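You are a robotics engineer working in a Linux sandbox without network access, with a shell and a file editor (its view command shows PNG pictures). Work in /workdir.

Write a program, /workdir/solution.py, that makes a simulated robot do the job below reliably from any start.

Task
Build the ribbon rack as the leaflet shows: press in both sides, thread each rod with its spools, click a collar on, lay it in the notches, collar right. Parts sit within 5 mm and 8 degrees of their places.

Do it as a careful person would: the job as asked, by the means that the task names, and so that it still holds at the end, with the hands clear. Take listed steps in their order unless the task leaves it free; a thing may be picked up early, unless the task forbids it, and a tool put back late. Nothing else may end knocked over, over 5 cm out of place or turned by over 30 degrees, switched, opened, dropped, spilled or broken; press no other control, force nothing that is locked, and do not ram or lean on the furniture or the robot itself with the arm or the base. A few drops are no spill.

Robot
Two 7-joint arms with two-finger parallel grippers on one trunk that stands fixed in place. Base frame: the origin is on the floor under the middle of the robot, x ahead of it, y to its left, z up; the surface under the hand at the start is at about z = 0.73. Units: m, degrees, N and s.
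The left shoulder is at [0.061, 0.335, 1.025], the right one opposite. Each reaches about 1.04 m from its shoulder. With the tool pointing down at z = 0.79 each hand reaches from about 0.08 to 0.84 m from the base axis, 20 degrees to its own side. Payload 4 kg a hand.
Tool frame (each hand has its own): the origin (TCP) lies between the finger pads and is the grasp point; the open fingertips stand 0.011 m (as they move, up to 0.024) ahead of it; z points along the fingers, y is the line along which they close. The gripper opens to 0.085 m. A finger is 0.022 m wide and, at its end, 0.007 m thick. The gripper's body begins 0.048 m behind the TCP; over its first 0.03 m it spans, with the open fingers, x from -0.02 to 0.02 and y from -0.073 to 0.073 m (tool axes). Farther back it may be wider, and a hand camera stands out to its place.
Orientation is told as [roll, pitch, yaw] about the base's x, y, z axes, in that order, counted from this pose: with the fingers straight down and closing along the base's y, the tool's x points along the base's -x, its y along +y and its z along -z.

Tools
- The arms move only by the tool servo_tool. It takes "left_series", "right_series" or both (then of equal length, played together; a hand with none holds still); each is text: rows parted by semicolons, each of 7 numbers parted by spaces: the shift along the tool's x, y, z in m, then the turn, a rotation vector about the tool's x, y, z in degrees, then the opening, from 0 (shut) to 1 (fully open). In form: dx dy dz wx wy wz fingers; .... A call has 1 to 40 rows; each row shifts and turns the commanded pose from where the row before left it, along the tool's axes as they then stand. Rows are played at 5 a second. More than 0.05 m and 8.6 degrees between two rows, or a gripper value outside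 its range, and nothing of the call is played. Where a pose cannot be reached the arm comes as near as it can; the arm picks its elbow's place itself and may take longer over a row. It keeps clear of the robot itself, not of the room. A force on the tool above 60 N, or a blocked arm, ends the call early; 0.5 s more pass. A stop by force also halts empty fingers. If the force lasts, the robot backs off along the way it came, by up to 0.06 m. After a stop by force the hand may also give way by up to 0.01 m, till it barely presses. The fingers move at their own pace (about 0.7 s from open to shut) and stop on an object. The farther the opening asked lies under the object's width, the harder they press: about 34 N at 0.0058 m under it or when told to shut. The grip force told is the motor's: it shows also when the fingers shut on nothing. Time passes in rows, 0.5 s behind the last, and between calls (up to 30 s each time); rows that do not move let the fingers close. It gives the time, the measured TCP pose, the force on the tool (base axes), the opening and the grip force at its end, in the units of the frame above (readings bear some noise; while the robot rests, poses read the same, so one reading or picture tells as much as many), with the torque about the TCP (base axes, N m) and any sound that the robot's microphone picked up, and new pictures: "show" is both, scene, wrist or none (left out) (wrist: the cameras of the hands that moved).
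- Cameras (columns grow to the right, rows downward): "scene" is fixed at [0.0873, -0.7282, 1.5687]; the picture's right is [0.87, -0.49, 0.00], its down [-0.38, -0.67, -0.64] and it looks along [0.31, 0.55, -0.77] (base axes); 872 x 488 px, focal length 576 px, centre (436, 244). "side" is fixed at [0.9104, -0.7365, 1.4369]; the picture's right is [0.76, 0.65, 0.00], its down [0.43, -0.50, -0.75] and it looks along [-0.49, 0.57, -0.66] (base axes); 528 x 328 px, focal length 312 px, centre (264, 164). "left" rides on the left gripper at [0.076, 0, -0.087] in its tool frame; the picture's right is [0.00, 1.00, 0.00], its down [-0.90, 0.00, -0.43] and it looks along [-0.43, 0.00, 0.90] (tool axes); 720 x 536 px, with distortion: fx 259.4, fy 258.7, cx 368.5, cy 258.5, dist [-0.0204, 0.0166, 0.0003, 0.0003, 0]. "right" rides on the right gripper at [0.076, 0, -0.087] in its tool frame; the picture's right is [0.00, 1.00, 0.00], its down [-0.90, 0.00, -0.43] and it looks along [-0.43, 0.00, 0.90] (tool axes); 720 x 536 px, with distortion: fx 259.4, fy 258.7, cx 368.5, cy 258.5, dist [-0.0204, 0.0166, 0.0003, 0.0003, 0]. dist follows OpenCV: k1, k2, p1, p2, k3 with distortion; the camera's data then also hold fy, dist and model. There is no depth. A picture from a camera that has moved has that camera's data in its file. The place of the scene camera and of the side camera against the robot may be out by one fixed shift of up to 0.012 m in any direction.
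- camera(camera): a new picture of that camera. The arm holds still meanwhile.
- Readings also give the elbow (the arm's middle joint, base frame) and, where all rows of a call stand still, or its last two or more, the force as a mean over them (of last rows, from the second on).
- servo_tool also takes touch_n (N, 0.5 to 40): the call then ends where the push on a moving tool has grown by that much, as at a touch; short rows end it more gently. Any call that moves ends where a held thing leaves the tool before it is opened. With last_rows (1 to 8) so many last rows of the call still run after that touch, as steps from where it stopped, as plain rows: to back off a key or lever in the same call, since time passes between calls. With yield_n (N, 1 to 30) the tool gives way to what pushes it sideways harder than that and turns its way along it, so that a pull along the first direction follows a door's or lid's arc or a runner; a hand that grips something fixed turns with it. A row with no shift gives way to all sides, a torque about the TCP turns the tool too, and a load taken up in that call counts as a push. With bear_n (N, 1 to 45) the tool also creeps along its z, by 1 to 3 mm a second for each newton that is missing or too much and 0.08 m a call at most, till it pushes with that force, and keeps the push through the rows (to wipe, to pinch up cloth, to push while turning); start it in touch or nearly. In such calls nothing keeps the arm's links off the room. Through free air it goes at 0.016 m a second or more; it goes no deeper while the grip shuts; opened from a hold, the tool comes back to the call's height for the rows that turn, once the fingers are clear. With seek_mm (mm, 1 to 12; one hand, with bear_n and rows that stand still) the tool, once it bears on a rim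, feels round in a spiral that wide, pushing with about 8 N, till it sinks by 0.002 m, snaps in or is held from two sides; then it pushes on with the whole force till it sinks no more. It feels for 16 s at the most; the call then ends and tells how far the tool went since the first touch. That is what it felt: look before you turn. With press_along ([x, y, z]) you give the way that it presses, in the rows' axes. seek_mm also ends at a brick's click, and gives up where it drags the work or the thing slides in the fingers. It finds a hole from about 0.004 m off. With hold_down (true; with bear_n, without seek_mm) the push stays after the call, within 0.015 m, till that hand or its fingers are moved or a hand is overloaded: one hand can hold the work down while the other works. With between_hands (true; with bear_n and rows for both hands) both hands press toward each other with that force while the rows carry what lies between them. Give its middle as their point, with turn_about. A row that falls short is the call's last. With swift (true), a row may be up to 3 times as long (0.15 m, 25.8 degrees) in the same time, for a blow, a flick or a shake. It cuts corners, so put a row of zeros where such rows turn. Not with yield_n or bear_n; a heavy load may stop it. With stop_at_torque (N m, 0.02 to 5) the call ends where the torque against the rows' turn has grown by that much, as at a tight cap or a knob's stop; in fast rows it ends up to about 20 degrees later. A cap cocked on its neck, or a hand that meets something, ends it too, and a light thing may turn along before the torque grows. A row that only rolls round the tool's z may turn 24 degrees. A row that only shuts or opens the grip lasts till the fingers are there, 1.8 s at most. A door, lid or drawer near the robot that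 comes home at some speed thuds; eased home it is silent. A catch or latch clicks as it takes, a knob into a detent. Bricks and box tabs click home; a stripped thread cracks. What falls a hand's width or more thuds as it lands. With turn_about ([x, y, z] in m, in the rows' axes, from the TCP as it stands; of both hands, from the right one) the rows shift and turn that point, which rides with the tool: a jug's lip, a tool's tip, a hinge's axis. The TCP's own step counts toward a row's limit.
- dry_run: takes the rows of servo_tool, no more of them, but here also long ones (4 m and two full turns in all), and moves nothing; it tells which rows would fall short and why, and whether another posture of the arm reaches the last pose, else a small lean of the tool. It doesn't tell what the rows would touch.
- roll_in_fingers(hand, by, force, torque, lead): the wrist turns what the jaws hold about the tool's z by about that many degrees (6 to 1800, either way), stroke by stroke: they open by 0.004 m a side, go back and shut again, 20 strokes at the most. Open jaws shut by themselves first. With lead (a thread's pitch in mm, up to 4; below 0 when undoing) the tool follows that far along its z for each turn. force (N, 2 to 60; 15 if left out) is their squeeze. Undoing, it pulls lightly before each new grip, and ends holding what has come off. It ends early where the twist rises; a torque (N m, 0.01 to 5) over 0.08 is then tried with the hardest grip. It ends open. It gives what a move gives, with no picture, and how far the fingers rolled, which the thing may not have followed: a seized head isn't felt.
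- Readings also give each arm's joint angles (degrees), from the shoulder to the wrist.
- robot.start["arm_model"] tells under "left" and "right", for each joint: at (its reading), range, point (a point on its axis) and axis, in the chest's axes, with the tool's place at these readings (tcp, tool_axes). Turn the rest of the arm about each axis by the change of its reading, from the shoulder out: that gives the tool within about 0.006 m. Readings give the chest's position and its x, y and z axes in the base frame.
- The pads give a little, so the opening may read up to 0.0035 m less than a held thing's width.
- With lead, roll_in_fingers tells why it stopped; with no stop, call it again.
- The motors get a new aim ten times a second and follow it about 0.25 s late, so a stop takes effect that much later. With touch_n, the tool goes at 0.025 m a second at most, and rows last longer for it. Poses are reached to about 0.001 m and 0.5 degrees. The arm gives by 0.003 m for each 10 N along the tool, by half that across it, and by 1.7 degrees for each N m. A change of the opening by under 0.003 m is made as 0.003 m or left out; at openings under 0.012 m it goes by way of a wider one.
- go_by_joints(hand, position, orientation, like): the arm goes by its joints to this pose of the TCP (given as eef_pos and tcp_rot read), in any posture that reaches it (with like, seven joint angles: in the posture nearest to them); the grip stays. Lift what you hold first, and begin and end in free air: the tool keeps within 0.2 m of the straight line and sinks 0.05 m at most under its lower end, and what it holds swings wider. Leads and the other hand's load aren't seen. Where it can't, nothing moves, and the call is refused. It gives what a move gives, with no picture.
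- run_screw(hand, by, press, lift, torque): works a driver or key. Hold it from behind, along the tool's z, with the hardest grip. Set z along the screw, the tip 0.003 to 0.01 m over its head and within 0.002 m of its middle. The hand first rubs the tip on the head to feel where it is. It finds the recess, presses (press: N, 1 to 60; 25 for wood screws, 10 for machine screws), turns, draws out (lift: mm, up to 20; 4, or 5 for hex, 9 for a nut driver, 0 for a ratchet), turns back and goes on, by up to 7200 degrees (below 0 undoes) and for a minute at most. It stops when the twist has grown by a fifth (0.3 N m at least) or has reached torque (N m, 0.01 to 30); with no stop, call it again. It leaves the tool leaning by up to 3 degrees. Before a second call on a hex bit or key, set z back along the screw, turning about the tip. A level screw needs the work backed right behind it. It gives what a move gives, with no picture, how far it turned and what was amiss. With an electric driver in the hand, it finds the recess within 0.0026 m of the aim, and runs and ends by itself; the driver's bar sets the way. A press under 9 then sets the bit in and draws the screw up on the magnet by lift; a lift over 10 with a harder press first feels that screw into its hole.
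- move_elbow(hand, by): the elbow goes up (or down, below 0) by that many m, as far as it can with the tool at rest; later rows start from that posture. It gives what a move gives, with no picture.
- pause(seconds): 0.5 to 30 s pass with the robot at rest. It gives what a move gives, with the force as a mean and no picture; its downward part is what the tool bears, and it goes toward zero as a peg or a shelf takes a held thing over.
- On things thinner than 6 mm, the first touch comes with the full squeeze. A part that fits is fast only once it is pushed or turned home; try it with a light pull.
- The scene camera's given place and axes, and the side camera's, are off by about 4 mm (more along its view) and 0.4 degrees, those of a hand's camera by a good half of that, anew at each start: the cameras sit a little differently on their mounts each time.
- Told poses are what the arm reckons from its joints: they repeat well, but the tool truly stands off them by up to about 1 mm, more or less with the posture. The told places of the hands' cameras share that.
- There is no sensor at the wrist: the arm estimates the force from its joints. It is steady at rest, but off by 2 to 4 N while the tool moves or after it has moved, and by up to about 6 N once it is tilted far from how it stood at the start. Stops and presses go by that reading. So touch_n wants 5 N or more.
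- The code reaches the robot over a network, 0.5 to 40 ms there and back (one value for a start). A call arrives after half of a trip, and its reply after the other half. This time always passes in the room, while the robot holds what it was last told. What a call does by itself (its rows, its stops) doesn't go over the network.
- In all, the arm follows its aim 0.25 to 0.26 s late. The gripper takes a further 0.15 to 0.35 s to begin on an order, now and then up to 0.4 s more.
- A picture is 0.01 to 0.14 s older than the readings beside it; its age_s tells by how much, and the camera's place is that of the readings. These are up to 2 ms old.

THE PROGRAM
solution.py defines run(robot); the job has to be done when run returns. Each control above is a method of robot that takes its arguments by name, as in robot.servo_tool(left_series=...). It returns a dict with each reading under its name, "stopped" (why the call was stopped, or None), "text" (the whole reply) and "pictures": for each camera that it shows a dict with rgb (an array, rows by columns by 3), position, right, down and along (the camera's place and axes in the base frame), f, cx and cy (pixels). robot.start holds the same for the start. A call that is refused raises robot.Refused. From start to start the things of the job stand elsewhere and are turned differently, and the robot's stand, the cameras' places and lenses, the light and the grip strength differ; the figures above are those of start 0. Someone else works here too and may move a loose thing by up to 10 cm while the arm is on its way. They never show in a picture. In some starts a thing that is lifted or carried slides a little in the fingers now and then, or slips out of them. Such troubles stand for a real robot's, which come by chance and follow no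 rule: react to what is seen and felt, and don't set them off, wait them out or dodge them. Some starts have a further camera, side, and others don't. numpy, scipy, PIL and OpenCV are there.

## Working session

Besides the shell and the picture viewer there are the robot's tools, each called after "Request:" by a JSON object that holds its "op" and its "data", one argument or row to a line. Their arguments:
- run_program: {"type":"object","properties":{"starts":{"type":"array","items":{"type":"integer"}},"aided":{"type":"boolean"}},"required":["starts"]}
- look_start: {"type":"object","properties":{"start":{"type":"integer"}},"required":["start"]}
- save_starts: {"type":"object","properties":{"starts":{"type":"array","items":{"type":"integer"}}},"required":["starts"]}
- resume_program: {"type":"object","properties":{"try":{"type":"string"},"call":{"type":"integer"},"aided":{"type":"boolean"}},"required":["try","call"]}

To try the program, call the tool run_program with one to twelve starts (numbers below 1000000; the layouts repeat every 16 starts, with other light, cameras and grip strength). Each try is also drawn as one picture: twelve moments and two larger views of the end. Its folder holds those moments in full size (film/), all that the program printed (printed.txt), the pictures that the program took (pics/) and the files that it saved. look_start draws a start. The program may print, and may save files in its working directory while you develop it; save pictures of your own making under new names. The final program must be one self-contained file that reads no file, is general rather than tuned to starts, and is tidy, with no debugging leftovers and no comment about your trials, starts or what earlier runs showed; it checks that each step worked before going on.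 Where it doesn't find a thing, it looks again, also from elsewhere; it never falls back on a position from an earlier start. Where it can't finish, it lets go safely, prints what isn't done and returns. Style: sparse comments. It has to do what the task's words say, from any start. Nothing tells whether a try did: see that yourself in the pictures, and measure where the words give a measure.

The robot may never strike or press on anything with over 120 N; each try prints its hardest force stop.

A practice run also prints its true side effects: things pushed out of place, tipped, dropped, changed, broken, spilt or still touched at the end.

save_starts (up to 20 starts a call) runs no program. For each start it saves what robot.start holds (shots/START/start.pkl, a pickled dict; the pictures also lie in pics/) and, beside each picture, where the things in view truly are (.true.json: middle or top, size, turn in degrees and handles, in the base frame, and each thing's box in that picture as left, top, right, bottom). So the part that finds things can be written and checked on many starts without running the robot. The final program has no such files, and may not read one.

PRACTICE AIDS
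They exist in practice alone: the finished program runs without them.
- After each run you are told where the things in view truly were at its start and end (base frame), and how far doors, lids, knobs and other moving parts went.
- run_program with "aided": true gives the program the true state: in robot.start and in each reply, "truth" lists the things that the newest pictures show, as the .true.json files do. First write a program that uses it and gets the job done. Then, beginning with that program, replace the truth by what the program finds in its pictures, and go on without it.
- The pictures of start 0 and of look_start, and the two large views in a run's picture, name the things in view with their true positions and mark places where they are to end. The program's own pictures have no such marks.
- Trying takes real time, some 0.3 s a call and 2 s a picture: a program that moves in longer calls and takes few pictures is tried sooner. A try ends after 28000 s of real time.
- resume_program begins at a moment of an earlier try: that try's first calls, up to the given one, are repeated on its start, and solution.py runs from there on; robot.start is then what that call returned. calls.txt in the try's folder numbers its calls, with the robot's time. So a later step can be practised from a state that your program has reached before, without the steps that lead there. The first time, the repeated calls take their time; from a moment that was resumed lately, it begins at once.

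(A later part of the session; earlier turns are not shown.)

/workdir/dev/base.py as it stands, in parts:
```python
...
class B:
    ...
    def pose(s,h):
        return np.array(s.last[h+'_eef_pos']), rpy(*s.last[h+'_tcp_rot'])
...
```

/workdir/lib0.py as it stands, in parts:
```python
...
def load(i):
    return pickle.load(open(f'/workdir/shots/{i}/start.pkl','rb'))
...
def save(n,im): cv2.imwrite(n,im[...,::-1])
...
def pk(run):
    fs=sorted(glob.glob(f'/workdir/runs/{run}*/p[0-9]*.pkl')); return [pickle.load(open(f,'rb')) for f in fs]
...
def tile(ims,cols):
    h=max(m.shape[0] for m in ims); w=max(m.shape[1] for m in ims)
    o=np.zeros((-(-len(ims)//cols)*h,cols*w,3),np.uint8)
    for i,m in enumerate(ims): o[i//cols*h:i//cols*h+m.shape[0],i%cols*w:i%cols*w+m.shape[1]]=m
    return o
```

View /workdir/v/m.png

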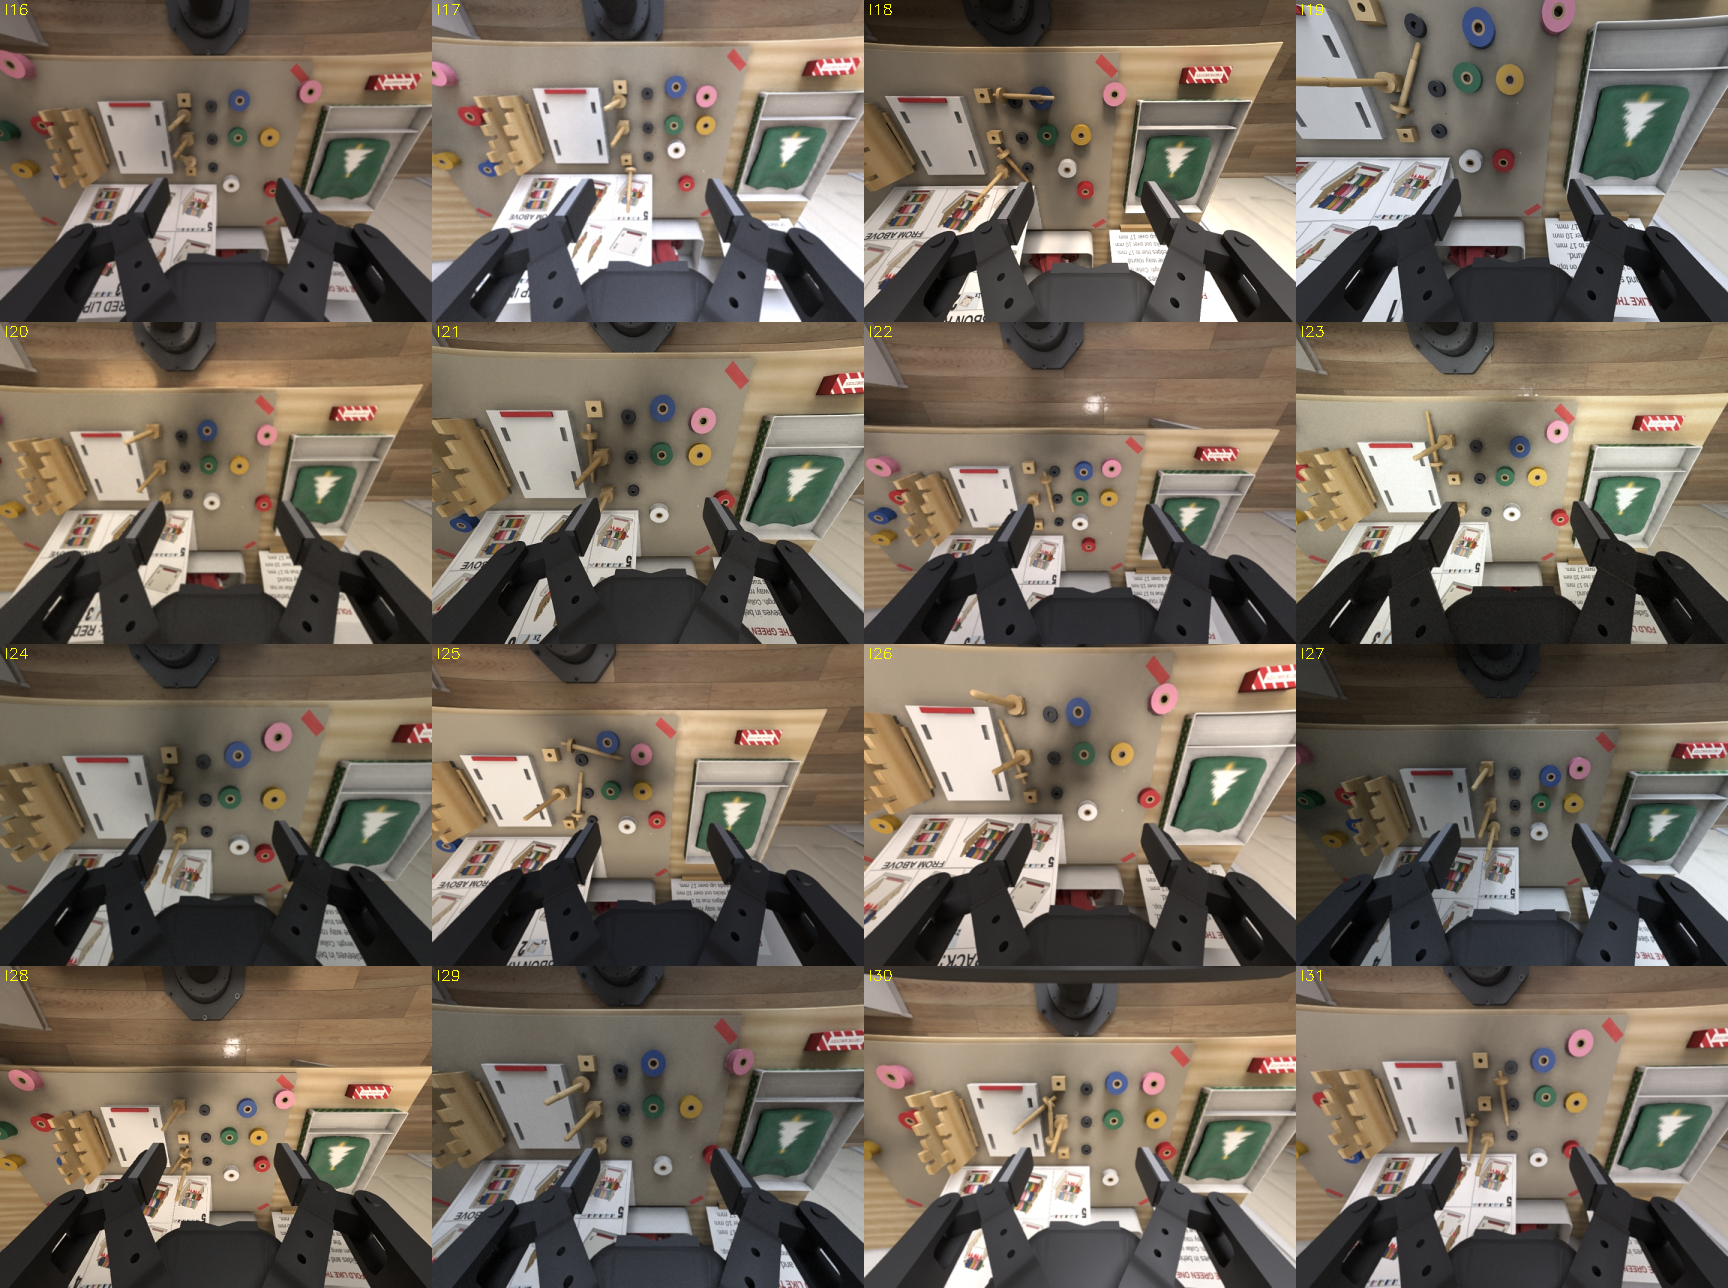

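```bash
cd /workdir && cut -c1-330 runs/003_start4/printed.txt | sed 's/F \[[^]]*\] T \[[^]]*\] gap [0-9.]* [0-9.]*//' | head -70; echo; grep -v '^  step' runs/005_start4/printed.txt | sed 's/F \[[^]]*\] T \[[^]]*\] gap [0-9.]* [0-9.]*//' | cut -c1-200 | awk 'NR%4==0' | head -40
```

```text
GJ left dt 4.8 from [-26.6, 40.5, -72.4, 88.3, 39.0, 80.0, 131.2] want [-33.   0. -15. 117. -37.  44.  71.] got [-37.7, 0.4, -20.0, 116.4, -36.9, 44.6, 70.5] err [ 0.1  0.2 -0.1] None fkerr [ 0.1 -0.1  0.2]
time_s: 4.8
left_eef_pos: [0.4791, 0.3252, 1.0499]
left_tcp_rot: [0.0, 34.8, 149.9]
left_contact_force: [0.7, 1.7, 1.4]
left_ft_torque: [-0.18, 0.22, -0.14]
left_finger_gap: 0.0851
left_finger_force: 0.1
left_joint angles: [-37.7, 0.4, -20.0, 116.4, -36.9, 44.6, 70.5]
left_elbow: [0.0569, 0.335, 1.446]
right_eef_pos: [0.4305, -0.1617, 1.0723]
right_tcp_rot: [0.0, 0.0, 0.1]
right_contact_force: [-0.6, -0.1, 0.5]
right_ft_torque: [0.15, 0.0, 0.07]
right_finger_gap: 0.0851
right_finger_force: 0.1
right_joint angles: [-7.9, 18.3, -44.6, 85.2, 12.9, 81.7, 143.0]
right_elbow: [0.1858, -0.3551, 1.4259]
chest position: [0.0, -0.0, 1.0248]
chest axes: [[1.0, 0.0, 0.0], [0.0, 1.0, 0.0], [0.0, 0.0, 1.0]]
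GJ right dt 11.4 from [-7.9, 18.3, -44.6, 85.2, 12.9, 81.7, 143.0] want [ 47.  18.   4. 101.  35.  40. -67.] got [47.4, 18.1, 4.2, 100.7, 35.9, 40.0, -67.2] err [0.1 0.4 0.4] None fkerr [ 0.4 -0.1  0.1]
right t 18.1 err mm [-0.8 -0.8 -0.7] deg [-0.2 -0.   0.1]  [48.0, 32.6, 12.0, 103.9, 44.1, 21.9, -77.5]
right t 20.0 err mm [-0.3  0.5  1. ] deg [-0.1  0.1 -0.1]  [73.2, 45.9, 39.2, 117.8, 48.7, -1.4, -98.5]
right t 21.7 err mm [ 0.7 -0.  -0.4] deg [ 0.3  0.2 -0.1]  [38.7, 44.9, 6.5, 99.4, 48.0, 16.1, -79.6]
right t 23.9 err mm [-1.8 -0.   0.7] deg [-0.  -0.1  0. ]  [31.6, 18.5, -9.6, 101.5, 33.8, 41.3, -62.3]
right t 26.4 err mm [ 0.5 -0.  -0.7] deg [-0.3  0.2  0.2]  [53.8, 29.7, 41.3, 124.9, 76.7, -6.6, -100.4]
right t 28.4 err mm [-1.3 -0.4 -0.1] deg [ 0.  -0.1 -0.1]  [8.2, 8.4, -13.1, 118.4, 35.2, 24.2, -49.0]
GJ right dt 4.8 from [8.2, 8.4, -13.1, 118.4, 35.2, 24.2, -49.0] want [-37.  49. -20.  72. -40.  88. -58.] got [-36.4, 48.9, -18.6, 72.1, -40.6, 88.4, -57.7] err [ 0.3  0.1 -0.1] None fkerr [0.3 0.3 0.5]
right t 35.3 err mm [-0.5 -0.7 -0.4] deg [-0.   0.   0.3]  [-31.5, 60.2, -18.2, 81.7, -42.2, 70.8, -45.0]
right t 36.4 err mm [ 0.3  0.  -0.1] deg [-0.1 -0.2  0.2]  [-29.9, 61.7, -18.7, 83.3, -43.5, 67.1, -43.3]
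right t 38.5 err mm [ 0.5 -0.2  0.6] deg [-0.1 -0.1 -0.1]  [-40.1, 43.6, -18.8, 82.9, -40.3, 86.1, -52.2]
GJ right dt 8.3 from [-40.1, 43.6, -18.8, 82.9, -40.3, 86.1, -52.2] want [-10.  26. -15.  87. -25.  68.  96.] got [-11.1, 26.1, -16.7, 86.8, -24.5, 67.7, 95.3] err [ 0.4  0.  -0.1] None fkerr [-0.1  0.3 -0.2]
right t 48.7 err mm [-1.3  0.6  0.1] deg [0.2 0.1 0.1]  [0.9, 37.7, -17.1, 80.9, -22.7, 57.1, 87.7]
right t 51.0 err mm [ 0.5 -0.3  0.4] deg [0.1 0.1 0.1]  [18.1, 25.7, -1.6, 100.6, -25.6, 28.8, 45.7]
right t 54.5 err mm [-0.6 -0.2  0. ] deg [-0.4  0.2  0.1]  [67.2, 41.4, 52.4, 82.0, -15.1, 61.6, -59.0]
right t 57.2 err mm [-0.8 -0.2 -1.9] deg [ 0.3 -0.4  0.2]  [65.0, -12.0, 65.2, 118.7, 15.7, 36.6, -7.4]
GJ left dt 6.7 from [-37.6, 0.4, -19.9, 116.4, -36.9, 44.6, 70.5] want [-30.  32. -15. 105. -51.  74. -45.] got [-28.7, 32.2, -13.5, 105.4, -51.8, 74.8, -44.4] err [ 0.1 -0.2  0. ] None fkerr [-0.5 -0.4  0.1]
left t 66.0 err mm [-1.   0.1  0.1] deg [-0.   0.3 -0.1]  [-24.4, 52.0, -16.5, 111.5, -59.9, 54.6, -25.5]
left t 67.3 err mm [0.  0.  0.2] deg [0.1 0.1 0. ]  [-24.2, 58.8, -19.6, 111.2, -64.6, 53.0, -19.2]
left t 68.9 err mm [-0.6 -0.1  0.1] deg [0.1 0.1 0. ]  [-23.5, 48.8, -20.7, 112.8, -64.1, 56.3, -27.5]
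left t 70.5 err mm [ 0.2  1.4 -0.1] deg [-0.4 -0.2  0.3]  [-32.8, 35.8, -16.8, 105.9, -53.3, 75.8, -41.6]
GJ left dt 8.5 from [-32.8, 35.8, -16.8, 105.9, -53.3, 75.8, -41.6] want [-29.  24. -27. 102. -31.  63. 109.] got [-30.2, 24.3, -29.0, 101.5, -30.1, 63.0, 108.4] err [ 0.1  0.3 -0.1] None fkerr [-0.5 -0.2 -0.3]
left t 81.5 err mm [ 0.5 -0.9  0. ] deg [ 0.2 -0.1 -0.1]  [-24.7, 49.3, -30.2, 113.2, -33.8, 28.4, 124.4]
left t 82.8 err mm [-0.4  0.7 -0.6] deg [ 0.1 -0.2  0.3]  [-30.6, 49.0, -28.2, 112.4, -31.4, 32.9, 127.7]
left t 85.1 err mm [-0.4 -0.1  1.4] deg [-0.3  0.1  0. ]  [-13.7, 32.1, -30.0, 108.2, -35.1, 40.8, 105.2]
left t 87.5 err mm [ 0.7  0.3 -0.4] deg [ 0.   0.1 -0.2]  [6.1, 19.9, -14.0, 112.3, -40.5, 18.2, 62.7]
left t 89.9 err mm [-0.2 -0.1  0. ] deg [0.2 0.2 0.2]  [81.0, 36.9, 62.4, 96.7, -27.0, 39.1, -14.6]
{'stopped': None, 'text': 'left hand would fall short: row 2, 3 (row 2: joint 4 at its end (1 is at the shoulder); short by 0.041 m and 0.0 degrees; no clear posture reaches the last pose from here)', 'left hand would fall short': 'row 2, 3 (row 2: joint 4 at its end (1 is at the shoulder); short by 0.041 m and 0.0 degrees; no c

right t 16.7 err mm [-0.7 -0.1  0. ] deg [-0.1  0.1  0.4]  [21.2, 33.3, 3.4, 95.6, 4.6, 37.1, -21.5]
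right t 21.8 err mm [-0.1  0.1  1. ] deg [-0.1  0.2 -0.1]  [21.6, 39.6, 4.0, 98.4, 4.7, 28.2, -22.7]
right t 29.7 err mm [ 0.6  0.1 -1.2] deg [-0. -0.  0.]  [40.8, 44.5, 7.1, 75.6, 5.1, 48.1, -39.3]
right t 33.5 err mm [ 0.3 -0.3 -0.5] deg [-0. -0.  0.]  [40.9, 46.9, 7.2, 77.5, 5.1, 43.9, -39.8]
right t 52.2 err mm [ 0.3 -0.2  0.1] deg [-0. -0.  0.]  [40.7, 40.6, 7.0, 70.9, 4.9, 56.5, -38.1]
left t 59.3 err mm [ 0.4 -0.4  0.3] deg [ 0.3 -0.   0. ]  [-12.6, 45.3, -3.4, 131.0, -106.1, 34.4, 175.6]
left t 65.9 err mm [-0.3  0.  -0.4] deg [ 0.2 -0.2 -0.3]  [5.1, 20.4, -11.3, 124.8, -73.7, 22.8, 112.4]
left gap 0.0636 0.0 F [1.3, 0.2, 2.8]
left t 83.5 err mm [0.2 0.3 1. ] deg [ 0.1 -0.2  0.1]  [-14.2, 48.6, -9.0, 113.5, -84.6, 28.4, 149.1]
left t 89.9 err mm [-0.3  0.6  0.2] deg [-0.3  0.2 -0.1]  [5.0, 21.1, -10.8, 125.1, -75.9, 23.5, 114.8]
left gap 0.0636 0.1 F [0.3, 2.0, 3.1]
left t 104.0 err mm [ 0.5 -0.3  0.7] deg [-0.  -0.2 -0.2]  [-18.4, 49.2, 1.2, 109.6, -74.3, 40.0, 146.3]
left t 110.9 err mm [ 0.  -0.2 -0.3] deg [-0.  -0.1 -0. ]  [9.9, 20.7, -5.0, 125.4, -78.1, 25.0, 116.5]
left gap 0.0636 0.1 F [0.4, 1.3, 3.1]
left t 125.8 err mm [-0.6  0.2  0.1] deg [ 0.   0.2 -0.1]  [-26.2, 47.1, 9.1, 118.8, -73.7, 46.9, 160.3]
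left t 133.3 err mm [-0.7  0.1  0.2] deg [ 0.1 -0.3 -0.1]  [12.3, 20.4, -2.2, 125.7, -79.1, 25.8, 117.3]
left gap 0.0636 0.1 F [0.0, 2.1, 2.7]
left t 144.9 err mm [0.3 0.  0. ] deg [-0.1  0.3 -0.5]  [26.1, 40.2, 11.7, 111.9, -35.6, 25.6, 74.6]
left t 150.9 err mm [-0.2 -0.3 -0.8] deg [-0.1 -0.1  0.2]  [44.3, 25.3, 24.1, 102.0, -21.7, 48.4, 50.5]
left t 176.2 err mm [ -1.6   2.4 -17.5] deg [0.8 0.1 0.2]  [44.0, 24.1, 23.3, 100.6, -19.1, 50.7, 48.0]
```

```bash
cd /workdir && cut -c1-260 runs/006_start4/printed.txt | grep -v -E '^(left_|chest|right_elbow|right_joint)' | head -100; cat runs/006_start4/calls.txt | tail -75 | cut -c1-150 | head -45
```

```text
right t 180.6 err mm [-0.1 -0.1  0.1] deg [-0.2  0.2  0. ] F [-0.3, -1.2, -0.8] T [0.25, -0.22, 0.12] gap 0.0279 0.1 [40.6, 42.5, 6.7, 73.1, 5.4, 52.8, -38.9]
right t 181.9 err mm [-0.1  0.5 -0.6] deg [ 0.1 -0.   0. ] F [-1.6, -0.9, 2.3] T [0.26, -0.22, 0.19] gap 0.0279 0.0 [40.7, 48.0, 6.9, 78.2, 5.5, 42.0, -40.3]
right t 182.8 err mm [0.  0.3 0.8] deg [0.2 0.  0.1] F [-0.8, -0.8, 1.5] T [0.17, -0.14, 0.19] gap 0.0279 0.0 [40.7, 47.9, 6.9, 78.2, 5.4, 42.1, -40.3]
right t 183.7 err mm [ 0.9 -0.5 -0.6] deg [0.2 0.  0.1] F [-1.6, -1.7, 0.7] T [0.35, -0.23, 0.11] gap 0.0279 0.0 [40.6, 48.0, 6.8, 78.1, 5.4, 42.0, -40.2]
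right gap 0.0099 34.8 F [-0.4, -0.8, 1.1]
  step [ 0.  0. -3.] pos [592.7  12.6 822. ] rot [0.1, 15.4, -179.9] F [-1.8, -1.6, 5.7] T [0.15, -0.12, 0.1] gap 0.0099 35.1 []
  step [ 0.  0. -3.] pos [592.6  12.7 821.9] rot [0.2, 15.4, -179.9] F [-3.6, -2.8, 9.8] T [0.08, -0.04, 0.1] gap 0.0099 35.0 []
  step [ 0.  0. -3.] pos [592.6  12.6 821.9] rot [0.1, 15.5, -179.9] F [-4.1, -3.2, 14.2] T [0.07, 0.01, 0.12] gap 0.0099 34.7 []
  step [ 0.  0. -3.] pos [592.6  12.6 821.8] rot [0.1, 15.5, -179.9] F [-5.8, -4.3, 18.5] T [0.01, 0.05, 0.11] gap 0.0099 34.5 []
  step [ 0.  0. -3.] pos [592.5  12.7 821.7] rot [0.1, 15.7, -179.9] F [-6.8, -4.9, 21.3] T [-0.04, 0.02, 0.09] gap 0.0099 35.3 []
  step [ 0.  0. -3.] pos [592.5  13.  821.6] rot [0.2, 15.9, -179.9] F [-8.6, -6.0, 25.4] T [-0.09, -0.04, 0.09] gap 0.0099 34.3 []
  step [ 0.  0. -3.] pos [592.1  12.5 820.4] rot [-0.1, 15.9, 180.0] F [-12.7, -7.5, 26.7] T [-0.06, -0.42, 0.05] gap 0.0099 34.8 ['heard: snap']
  step [0. 0. 3.] pos [592.2  12.5 820.4] rot [-0.1, 15.8, 180.0] F [-11.5, -7.0, 22.8] T [-0.04, -0.5, 0.03] gap 0.0099 34.8 []
  step [0. 0. 3.] pos [592.3  12.5 820.4] rot [-0.1, 15.8, 180.0] F [-9.9, -6.0, 18.6] T [0.0, -0.55, 0.02] gap 0.0099 34.9 []
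  step [0. 0. 3.] pos [592.3  12.5 820.4] rot [-0.1, 15.8, 180.0] F [-8.3, -5.0, 14.2] T [0.05, -0.62, 0.01] gap 0.0099 34.4 []
  step [0. 0. 3.] pos [592.3  12.5 820.4] rot [0.0, 15.8, 180.0] F [-6.8, -3.9, 9.9] T [0.06, -0.66, 0.01] gap 0.0099 34.9 []
  step [0. 0. 3.] pos [592.4  12.6 820.4] rot [0.0, 15.7, 180.0] F [-5.2, -2.8, 5.4] T [0.09, -0.71, 0.0] gap 0.0099 35.0 []
  step [0. 0. 3.] pos [592.4  12.6 820.4] rot [0.0, 15.7, 180.0] F [-3.6, -1.7, 1.7] T [0.13, -0.75, 0.01] gap 0.0099 34.6 []
  step [0. 0. 3.] pos [591.7  13.4 822.6] rot [-0.4, 15.1, 179.9] F [-1.1, -1.7, -0.1] T [0.49, -0.18, 0.12] gap 0.0099 34.9 []
  step [0. 0. 3.] pos [592.6  12.7 825.8] rot [-0.4, 15.1, 179.9] F [-1.7, -1.1, -2.6] T [0.41, -0.28, 0.09] gap 0.0099 34.2 []
  step [0. 0. 3.] pos [592.   12.6 828.4] rot [0.0, 15.3, -180.0] F [-2.3, -0.9, -3.0] T [0.46, -0.36, 0.14] gap 0.0099 34.2 []
  step [0. 0. 3.] pos [592.5  12.6 831. ] rot [0.0, 15.1, -180.0] F [-1.6, -1.2, -4.0] T [0.53, -0.36, 0.15] gap 0.0099 34.5 []
  step [0. 0. 3.] pos [592.7  12.6 834.3] rot [0.0, 15.1, -180.0] F [-0.7, 0.6, -4.4] T [0.27, -0.22, 0.03] gap 0.0099 35.1 []
right gap 0.0341 0.1 F [-0.8, -0.5, 1.1]
right t 202.8 err mm [-0.2  0.3  0.4] deg [ 0.  -0.1  0. ] F [-2.0, -0.8, 0.5] T [0.22, -0.36, 0.07] gap 0.0341 0.1 [40.7, 40.6, 6.8, 71.0, 5.3, 56.5, -38.4]
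right t 204.9 err mm [-0.4  0.   0.4] deg [ 0.1 -0.2  0. ] F [-0.6, -0.2, 0.8] T [0.11, -0.09, 0.09] gap 0.0279 0.1 [16.8, 28.1, 3.8, 93.9, 2.3, 43.3, -15.0]
right t 206.4 err mm [-0.3 -0.2 -0.9] deg [-0.1  0.1 -0. ] F [-1.4, -0.2, 0.6] T [0.15, -0.18, 0.1] gap 0.0279 0.1 [17.1, 38.7, 4.2, 101.0, 2.4, 25.9, -16.2]
right t 207.3 err mm [-0.3 -0.1  0. ] deg [-0.1  0.1 -0. ] F [-0.4, -0.9, 0.9] T [0.26, -0.03, 0.05] gap 0.0279 0.2 [17.0, 38.6, 4.2, 101.0, 2.4, 26.1, -16.1]
right t 208.2 err mm [ 0.4 -0.7 -0.1] deg [-0.1  0.1 -0. ] F [-1.5, -0.7, 1.5] T [0.15, -0.25, 0.09] gap 0.0279 0.0 [16.9, 38.7, 4.1, 100.9, 2.4, 26.1, -16.0]
right gap 0.0103 34.8 F [-1.5, -8.9, 1.4]
right t 210.9 err mm [-1.2  6.5  0.5] deg [ 1.2 -0.1  0.1] F [-1.8, -0.6, -0.9] T [0.2, -0.26, 0.02] gap 0.0099 34.5 [16.4, 33.0, 3.0, 98.5, 1.7, 33.6, -15.4]
right t 212.2 err mm [ 1.  -0.8  0.6] deg [-0.   0.1  0.1] F [-2.3, -1.3, -0.1] T [0.29, -0.39, 0.13] gap 0.0099 35.1 [29.8, 37.0, 6.7, 90.4, 3.5, 39.3, -27.3]
right t 213.3 err mm [-0.1 -0.1 -0.2] deg [-0.   0.2  0.1] F [-2.2, -0.2, -0.1] T [0.06, -0.4, 0.06] gap 0.0099 34.6 [29.9, 39.9, 6.7, 92.5, 3.4, 34.4, -27.7]
right t 214.2 err mm [-0.3  0.9 -0.1] deg [ 0.1 -0.3 -0.3] F [-1.7, -1.3, 1.1] T [0.33, -0.19, 0.09] gap 0.0099 35.0 [30.3, 39.8, 7.1, 92.8, 3.5, 33.7, -28.3]
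right t 215.1 err mm [-0.3 -0.2 -0.5] deg [-0.3  0.1  0.2] F [-1.3, -1.7, -0.6] T [0.18, -0.27, 0.09] gap 0.0099 34.8 [30.2, 40.0, 6.9, 92.5, 3.7, 34.4, -27.9]
time_s: 233.2
right_eef_pos: [0.5944, -0.1084, 0.8218]
right_tcp_rot: [-0.2, 14.8, -179.2]
right_contact_force: [-3.7, -0.6, 8.3]
right_mean force: [-1.65, -1.43, 7.83]
right_ft_torque: [0.13, -0.14, -0.1]
right_finger_gap: 0.0099
right_finger_force: 35.3
right joints allow a turn about the tool's z of: [200.0, -250.0]
the right tool went since the first touch: [0.0026, 0.002, -0.001]
time_s: 236.7
right_eef_pos: [0.5952, -0.1083, 0.8112]
right_tcp_rot: [-0.3, 16.4, -179.9]
right_contact_force: [-14.6, -5.8, 37.1]
right_mean force: [-14.17, -5.21, 33.29]
right_ft_torque: [0.07, -0.22, 0.15]
right_finger_gap: 0.0099
right_finger_force: 34.7
right joints allow a turn about the tool's z of: [200.0, -250.0]
heard: snap
  step [0. 0. 0.] pos [ 595.4 -108.3  810.6] rot [-0.3, 16.3, -179.9] F [-14.1, -5.5, 36.1] T [0.04, -0.21, 0.2] gap 0.0099 34.5 []
right gap 0.0341 0.1 F [-1.7, -0.4, 1.4]
  step [0. 0. 0.] pos [ 595.2 -108.8  810.6] rot [-0.1, 16.3, -179.7] F [-1.7, -0.3, 1.4] T [0.2, -0.21, 0.05] gap 0.0341 0.0 []
right t 241.9 err mm [  1.8  -1.2 -22.9] deg [-0.1  1.3 -0.1] F [-1.6, -1.2, -1.9] T [0.3, -0.28, 0.22] gap 0.0341 0.1 [29.2, 34.8, 6.4, 86.4, 2.8, 46.5, -26.2]
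left t 244.4 err mm [ 1.1 -0.3  0.7] deg [0. 0. 0.] F [-0.8, 0.6, -0.2] T [-0.03, -0.01, 0.04] gap 0.0464 0.1 [12.6, 2.9, 35.5, 94.8, -11.8, 82.0, 84.5]
right t 247.1 err mm [1.2 0.4 0. ] deg [-0.1 -0.2 -0. ] F [-0.8, -0.7, 1.1] T [0.12, -0.2, 0.08] gap 0.068 0.1 [50.4, 15.2, 7.0, 99.6, 10.6, 54.7, -49.1]
GJ right dt 5.9 from [50.4, 15.2, 7.0, 99.6, 10.6, 54.7, -49.1] want [ 67.  26.  -6. 128. 111.  49.  30.] got [68.6, 25.7, -3.8, 128.0, 110.7, 48.2, 29.4] err [ 0.6  0.2 -0.1] None fkerr [ 0. -0. -0.]
right t 254.3 err mm [ 0.1 -0.8 -0.3] deg [-0.1  0.1  0.1] F [-3.5, -1.9, -0.8] T [0.36, -0.73, 0.15] gap 0.068 0.0 [67.0, 46.4, -6.0, 130.8, 126.3, 61.6, 5.7]
right t 256.2 err mm [-0.8  0.5  0.3] deg [-0.   0.   0.1] F [-3.5, -1.1, -0.3] T [0.31, -0.62, 0.09] gap 0.068 0.1 [63.0, 51.3, -3.3, 124.3, 132.1, 58.8, 5.8]
right t 257.1 err mm [ 0.1 -0.4  0.5] deg [-0.   0.   0.1] F [-3.6, -0.9, 1.4] T [0.25, -0.45, 0.0] gap 0.068 0.0 [62.9, 51.3, -3.3, 124.3, 132.3, 58.7, 5.8]
right t 258.0 err mm [ 0.1 -0.3  0.5] deg [-0.   0.   0.1] F [-3.5, -0.9, 1.4] T [0.25, -0.44, -0.01] gap 0.068 0.1 [62.9, 51.3, -3.3, 124.3, 132.3, 58.7, 5.8]
right gap 0.0499 34.9 F [-2.9, -0.2, 1.0]
right t 260.8 err mm [-0.1  0.3  1. ] deg [ 0.2 -0.1  0.2] F [-3.0, -1.4, 0.6] T [0.31, -0.52, 0.01] gap 0.0499 35.1 [62.8, 46.4, -3.4, 125.0, 130.3, 56.1, 9.3]
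right t 262.1 err mm [-0.2 -0.4  0. ] deg [-0.   0.   0.2] F [-3.0, -2.5, 0.6] T [0.44, -0.45, 0.11] gap 0.0499 34.8 [64.0, 27.7, -1.7, 122.5, 114.5, 43.1, 32.0]
[-0.8660254  0.        -0.5      ] [-8.66025404e-01 -2.77555756e-17 -5.00000000e-01]
right t 267.5 err mm [0.7 0.  1. ] deg [-0.1 -0.   0.1] F [-0.8, -2.1, 0.3] T [0.21, -0.28, 0.13] gap 0.0499 34.6 [-17.3, 32.8, -51.2, 106.7, 18.6, 17.8, 59.7]
right t 269.4 err mm [-1.4 -0.3 -1.1] deg [ 0.1 -0.2 -0.3] F [-0.1, -1.4, -0.7] T [0.19, -0.26, 0.08] gap 0.0499 34.8 [-10.6, 47.6, -41.5, 98.2, 24.5, 11.9, 62.0]
right t 270.3 err mm [ 0.5 -0.3 -0.2] deg [-0.3  0.   0.1] F [-0.9, -0.5, -0.6] T [0.02, -0.36, 0.06] gap 0.0499 33.9 [-10.7, 47.9, -42.0, 97.1, 24.6, 13.5, 62.5]
right t 271.2 err mm [ 0.4 -0.4  0.2] deg [0.4 0.2 0.1] F [-1.6, -0.7, 0.2] T [0.06, -0.41, 0.05] gap 0.0499 34.7 [-11.6, 48.4, -42.9, 97.2, 24.5, 13.4, 62.9]
  step [ 0.  0. -2.] pos [635.9 -53.3 869.8] rot [28.2, 27.4, -76.2] F [-0.9, -1.5, -1.1] T [0.26, -0.33, 0.15] gap 0.0499 35.0 []
  step [ 0.  0. -2.] pos [636.1 -53.2 867.3] rot [28.2, 27.4, -76.2] F [-0.8, -1.5, -1.0] T [0.26, -0.36, 0.17] gap 0.0499 34.7 []
  step [ 0.  0. -2.] pos [636.1 -53.2 866.1] rot [28.2, 27.4, -76.2] F [-0.6, -2.5, -0.7] T [0.37, -0.36, 0.23] gap 0.0499 34.3 []
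  step [ 0.  0. -2.] pos [636.2 -53.  863.5] rot [28.2, 27.4, -76.2] F [-0.9, -2.6, -0.4] T [0.3, -0.29, 0.17] gap 0.0499 35.0 []
  step [ 0.  0. -2.] pos [636.1 -52.9 861.9] rot [28.2, 27.4, -76.2] F [-0.4, -2.9, 0.3] T [0.33, -0.18, 0.21] gap 0.0499 33.9 []
  step [ 0.  0. -2.] pos [636.  -52.9 859.4] rot [28.2, 27.4, -76.2] F [-1.1, -0.8, -1.6] T [0.17, -0.39, 0.11] gap 0.0499 34.6 []
  step [ 0.  0. -2.] pos [636.  -53.  858.1] rot [28.2, 27.4, -76.2] F [-0.5, -2.3, -1.5] T [0.39, -0.4, 0.22] gap 0.0499 34.9 []
  step [ 0.  0. -2.] pos [635.9 -52.5 855.4] rot [28.2, 27.4, -76.2] F [-1.4, -2.4, -0.2] T [0.24, -0.48, 0.24] gap 0.0499 35.1 []
  step [ 0.  0. -2.] pos [636.2 -52.7 853.9] rot [28.2, 27.4, -76.2] F [-2.2, -1.9, 0.4] T [0.13, -0.52, 0.09] gap 0.0499 34.6 []
  step [ 0.  0. -2.] pos [636.4 -52.7 852.3] rot [28.2, 27.4, -76.2] F [-0.9, -2.0, -1.1] T [0.26, -0.42, 0.17] gap 0.0499 34.4 []
  step [ 0.  0. -2.] pos [636.8 -52.5 849.4] rot [28.2, 27.4, -76.2] F [-0.9, -1.6, -1.1] T [0.24, -0.51, 0.08] gap 0.0499 34.1 []
  step [ 0.  0. -2.] pos [636.7 -52.4 848.1] rot [28.2, 27.4, -76.2] F [-1.1, -1.3, 0.0] T [0.06, -0.45, 0.11] gap 0.0499 34.8 []
  step [ 0.  0. -2.] pos [636.8 -52.6 845.7] rot [28.2, 27.4, -76.2] F [0.3, -2.6, -0.4] T [0.3, -0.23, 0.25] gap 0.0499 34.8 []
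  step [ 0.  0. -2.] pos [636.7 -52.7 844. ] rot [28.2, 27.4, -76.2] F [-2.2, -1.9, -1.7] T [0.27, -0.55, 0.12] gap 0.0499 34.6 []
  step [ 0.  0. -2.] pos [636.9 -52.7 842. ] rot [28.2, 27.4, -76.2] F [-1.6, -2.0, -1.7] T [0.3, -0.48, 0.07] gap 0.0499 34.5 []
  step [ 0.  0. -2.] pos [636.8 -52.6 840. ] rot [28.2, 27.4, -76.2] F [-1.4, -1.9, 0.7] T [0.19, -0.32, 0.11] gap 0.0499 34.2 []
  step [ 0.  0. -2.] pos [637.7 -52.7 839.3] rot [28.4, 27.4, -76.1] F [-0.7, -1.9, 2.2] T [0.2, -0.41, 0.08] gap 0.0499 34.4 []
  step [ 0.  0. -2.] pos [637.7 -52.6 839.2] rot [28.5, 27.3, -76.0] F [-0.6, -1.4, 3.0] T [0.19, -0.54, 0.03] gap 0.0499 33.8 []
  step [ 0.  0. -2.] pos [637.7 -52.6 839.1] rot [28.7, 27.2, -76.0] F [-1.2, -2.1, 6.1] T [0.17, -0.56, 0.04] gap 0.0499 34.7 []
  step [ 0.  0. -2.] pos [637.8 -52.4 838.9] rot [28.8, 27.2, -75.9] F [-2.0, -2.5, 8.5] T [0.18, -0.55, 0.02] gap 0.0499 34.8 []
  step [0. 0. 3.] pos [637.8 -52.4 838.9] rot [28.6, 27.3, -76.0] F [-1.0, -2.0, 4.5] T [0.23, -0.55, 0.06] gap 0.0499 34.1 []
right gap 0.0576 0.0 F [-1.7, -2.1, -0.4]
right t 289.9 err mm [-0.1  0.7 -4.1] deg [-0.1  0.1 -0.3] F [-1.6, -2.3, 0.3] T [0.26, -0.54, 0.07] gap 0.0576 0.1 [-20.6, 42.9, -48.9, 103.9, 23.9, 15.0, 64.1]
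181 196.3 s servo_tool
182 197.0 s servo_tool
183 198.5 s servo_tool
184 199.2 s servo_tool
185 199.9 s servo_tool
186 201.4 s servo_tool
187 202.8 s servo_tool
188 204.9 s servo_tool
189 204.9 s camera
190 206.4 s servo_tool
191 207.3 s servo_tool
192 208.2 s servo_tool
193 209.9 s servo_tool
194 210.0 s camera
195 210.9 s servo_tool
196 212.2 s servo_tool
197 213.3 s servo_tool
198 214.2 s servo_tool
199 215.1 s servo_tool
200 233.2 s servo_tool
201 236.7 s servo_tool
202 237.4 s servo_tool
203 239.9 s servo_tool
204 240.6 s servo_tool
205 241.9 s servo_tool
206 241.9 s camera
207 244.4 s servo_tool
208 247.1 s servo_tool
209 253.0 s go_by_joints
210 254.3 s servo_tool
211 254.3 s camera
212 256.2 s servo_tool
213 257.1 s servo_tool
214 258.0 s servo_tool
215 258.0 s camera
216 259.9 s servo_tool
217 260.8 s servo_tool
218 260.8 s camera
219 262.1 s servo_tool
220 262.1 s camera
221 267.5 s servo_tool
222 267.5 s camera
223 267.5 s camera
224 269.4 s servo_tool
225 270.3 s servo_tool
```

```bash
cd /workdir && cat > src/00_head.py <<'EOF'
"""Builds the ribbon rack: two sides pressed into the base, three threaded rods in their notches."""
import functools
import itertools

import cv2
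import numpy as np
from scipy import ndimage
from scipy.optimize import linear_sum_assignment
from scipy.spatial.transform import Rotation

MM = 0.001
AHEAD, LEFT, UP = np.eye(3)
TOOL_DOWN = np.diag([-1.0, 1.0, -1.0])
CAMERA_ON_TOOL = np.array([0.076, 0.0, -0.087])
FULL_GAP = 0.085


class Trouble(Exception):
    """A step did not work out; it may be tried again."""


# ---------------------------------------------------------------- geometry

def vec(*values):
    return np.array(values, float)


def mm(*values):
    return MM * np.array(values, float)


def norm(v):
    return np.linalg.norm(v, axis=-1)


def unit(v):
    return v / np.maximum(norm(v), 1e-12)[..., None]


def turn(rotvec):
    return cv2.Rodrigues(np.asarray(rotvec, float))[0]


def turn_of(R):
    return Rotation.from_matrix(R).as_rotvec()


def about(axis, degrees):
    return turn(axis * np.radians(degrees))


def angle(a, b):
    return np.degrees(np.arccos(np.clip(np.sum(unit(a) * unit(b), -1), -1, 1)))


def swing(a, b):
    """The least turn that takes direction a to direction b."""
    axis = np.cross(a, b)
    if norm(axis) < 1e-9:
        axis = np.cross(a, [0.3, 0.5, 0.8])
    return about(unit(axis), angle(a, b))


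def leaning(azimuth, tilt, camera_on_top=True):
    """Tool axes with the hand `tilt` degrees off the vertical, toward `azimuth` from its fingers."""
    flip = TOOL_DOWN if camera_on_top else np.diag([1.0, -1.0, -1.0])
    return about(UP, azimuth) @ about(LEFT, tilt) @ flip


class Pose:
    def __init__(self, p, R=None):
        self.p = np.array(p, float)
        self.R = np.eye(3) if R is None else np.array(R, float)

    def __matmul__(self, other):
        if isinstance(other, Pose):
            return Pose(self.p + self.R @ other.p, self.R @ other.R)
        return np.asarray(other, float) @ self.R.T + self.p

    @property
    def inv(self):
        return Pose(-self.R.T @ self.p, self.R.T)

    @property
    def axis(self):
        return self.R[:, 2]

    def local(self, points):
        return (np.asarray(points, float) - self.p) @ self.R

    def shifted(self, by):
        return Pose(self.p + by, self.R)

    def advanced(self, by):
        return self.shifted(by * self.axis)

    def nudged(self, twist):
        return Pose(self.p + twist[:3], turn(twist[3:]) @ self.R)

    def twist_to(self, other):
        return np.r_[other.p - self.p, turn_of(other.R @ self.R.T)]


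class Solid:
    """A box, or a cylinder along its own z."""

    def __init__(self, pose, half, is_round=False):
        self.pose, self.half, self.is_round = pose, np.array(half, float), is_round

    def at(self, pose):
        return Solid(pose @ self.pose, self.half, self.is_round)

    def distance(self, points):
        q = self.pose.local(points)
        if self.is_round:
            out = np.stack([np.hypot(q[..., 0], q[..., 1]), np.abs(q[..., 2])], -1) - self.half[1:]
        else:
            out = np.abs(q) - self.half
        return norm(np.maximum(out, 0)) + np.minimum(out.max(-1), 0)

    def hides(self, eye, points, grown):
        half = self.half + grown
        start = self.pose.local(eye)
        ray = self.pose.local(points) - start + 1e-12
        near, far = (-half - start) / ray, (half - start) / ray
        enter, leave = np.minimum(near, far), np.maximum(near, far)
        if self.is_round:
            a, b = np.sum(ray[:, :2] ** 2, 1), ray[:, :2] @ start[:2]
            root = np.sqrt(np.maximum(b * b - a * (start[:2] @ start[:2] - half[0] ** 2), 0))
            enter[:, :2], leave[:, :2] = ((-b - root) / a)[:, None], ((-b + root) / a)[:, None]
        return np.maximum(enter.max(1), 0) < np.minimum(leave.min(1), 1)

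    def beads(self):
        """Balls (x, y, z, radius) that fill the solid, with bare points on its corners."""
        r = self.half.min()
        steps = [np.linspace(r - h, h - r, 1 + int(np.ceil(1.4 * (h - r) / r))) for h in self.half]
        centres = np.array(list(itertools.product(*steps)))
        corners = np.array(list(itertools.product((-1, 1), repeat=3))) * self.half
        if self.is_round:
            spokes = circle(1, 0, 12)[0]
            if self.half[0] > r:
                centres = spokes * (self.half[0] - r)
            corners = np.vstack([spokes * self.half[0] + end * self.half[2] * UP for end in (-1, 1)])
        return np.c_[self.pose @ np.vstack([centres, corners]), [r] * len(centres) + [0] * len(corners)]


def box(x, y, z):
    """From the spans along x, y and z in mm."""
    spans = np.sort(mm(x, y, z))
    return Solid(Pose(spans.mean(1)), np.ptp(spans, axis=1) / 2)


def drum(radius, low, high):
    return Solid(Pose(mm(0, 0, (low + high) / 2)), mm(radius, radius, (high - low) / 2), True)


def circle(radius, height, count):
    """Points on a circle round z, and its tangents there."""
    a = np.arange(count) * 2 * np.pi / count
    spokes = np.c_[np.cos(a), np.sin(a), 0 * a]
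    return radius * spokes + height * UP, np.cross(UP, spokes)


def line(a, b, spacing):
    count = max(1, int(norm(b - a) / spacing))
    share = (np.arange(count) + 1) / (count + 1)
    return a + share[:, None] * (b - a), np.tile(unit(b - a), (count, 1))


def clearance(tools, beads, solids, enough=0.03):
    """For each tool pose, the least distance from the beads that ride with it to the solids."""
    R, p = np.array([t.R for t in tools]), np.array([t.p for t in tools])
    points = (beads[:, :3] @ R.transpose(0, 2, 1) + p[:, None]).reshape(-1, 3)
    radii = np.tile(beads[:, 3], len(tools))
    low, high = (points - radii[:, None] - enough).T.copy(), (points + radii[:, None] + enough).T.copy()
    least = np.full(len(points), enough)
    for solid in solids:
        extent = np.abs(solid.pose.R) @ solid.half
        near = np.flatnonzero(low[2] < solid.pose.p[2] + extent[2])
        for i in (1, 0):
            near = near[(low[i, near] < solid.pose.p[i] + extent[i]) & (high[i, near] > solid.pose.p[i] - extent[i])]
        if len(near):
            least[near] = np.minimum(least[near], solid.distance(points[near]) - radii[near])
    return least.reshape(len(tools), -1).min(1)


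# ---------------------------------------------------------------- the hand's shape

def fingertip(gap):
    """How far the fingertips stand ahead of the TCP."""
    return np.interp(gap, mm(0, 20, 40, 55, 70, 85), mm(24, 23.7, 22, 19.7, 16.2, 11))


@functools.lru_cache(None)
def hand_solids(gap_mm):
    """Fingers, palm, camera and wrist in the tool frame; the first ten are the fingers."""
    def link(a, b, width, thickness):
        a, b = mm(0, *a), mm(0, *b)
        return Solid(Pose((a + b) / 2, swing(UP, b - a)), [width * MM / 2, thickness * MM / 2, norm(b - a) / 2 + 4 * MM])

    h, t = gap_mm / 2, fingertip(gap_mm * MM) / MM
    elbow = (58 + 8 * gap_mm / 85, -65 - 25 * gap_mm / 85)
    finger = [box((-11, 11), (h, h + 7), (t - 37, t)), box((-9, 9), (h + 3, h + 14), (t - 42, t - 6)),
              link((h + 9, t - 30), (h + 26, t - 50), 24, 13), link((h + 26, t - 50), elbow, 28, 14),
              link((13, -78), (h + 7.5, t - 44), 40, 12)]
    mirror = Pose(np.zeros(3), about(UP, 180))
    body = [box((-20, 20), (-26, 26), (-90, -49)), box((-20, 20), (-62, 62), (-108, -68)), drum(38, -150, -88),
            drum(48, -350, -135), box((62, 96), (-20, 20), (-117, -84)), box((30, 80), (-20, 20), (-140, -100)),
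            box((-56, -30), (-20, 20), (-120, -82)), box((30, 80), (-47, 47), (-165, -138))]
    return finger + [part.at(mirror) for part in finger] + body


@functools.lru_cache(None)
def hand_beads(gap_mm):
    return np.vstack([solid.beads() for solid in hand_solids(gap_mm)])
EOF
cat > /tmp/t1.py <<'EOF'
import sys; sys.path.insert(0,'/workdir')
from lib0 import *
exec(open('/workdir/src/00_head.py').read())
print(len(hand_beads(60)),[len(s.beads()) for s in hand_solids(60)])
cal=pickle.load(open('/workdir/dev/cal003.pkl','rb'))
D=pk('005')
CR=np.array([[0,1,0],[-.9036,0,-.4284],[-.4284,0,.9036]]).T
ims=[]
for i,h,g in ((0,'right',85),(1,'right',10),(9,'left',50),(13,'left',64),(16,'left',30),(7,'right',34)):
    p=D[i]['pic']; 
    U,V=np.meshgrid(np.arange(720),np.arange(536))
    rays=np.c_[cv2.undistortPoints(np.stack([U,V],-1).reshape(-1,1,2).astype(np.float32),np.array([[p['f'],0,p['cx']],[0,p['fy'],p['cy']],[0,0,1]]),p['dist'])[:,0],np.ones(U.size)]
    cam=Pose(CAMERA_ON_TOOL,CR)@Pose(cal[h][:3],turn(cal[h][3:]))
    P=cam@(rays*.3); m=np.zeros(len(P),bool)
    for s in hand_solids(g)[:13]: m|=s.hides(cam.p,P,0)
    m=m.reshape(536,720).astype(np.uint8); im=np.clip(p['rgb']*1.6,0,255).astype(np.uint8)
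    im[cv2.morphologyEx(m,cv2.MORPH_GRADIENT,np.ones((2,2)))>0]=(0,255,255); ims.append(im)
save('v/m.png',tile(ims,3))
EOF
python /tmp/t1.py
```

```text
454 [40, 18, 20, 26, 48, 40, 18, 20, 26, 48, 12, 16, 36, 27, 12, 12, 12, 23]
```

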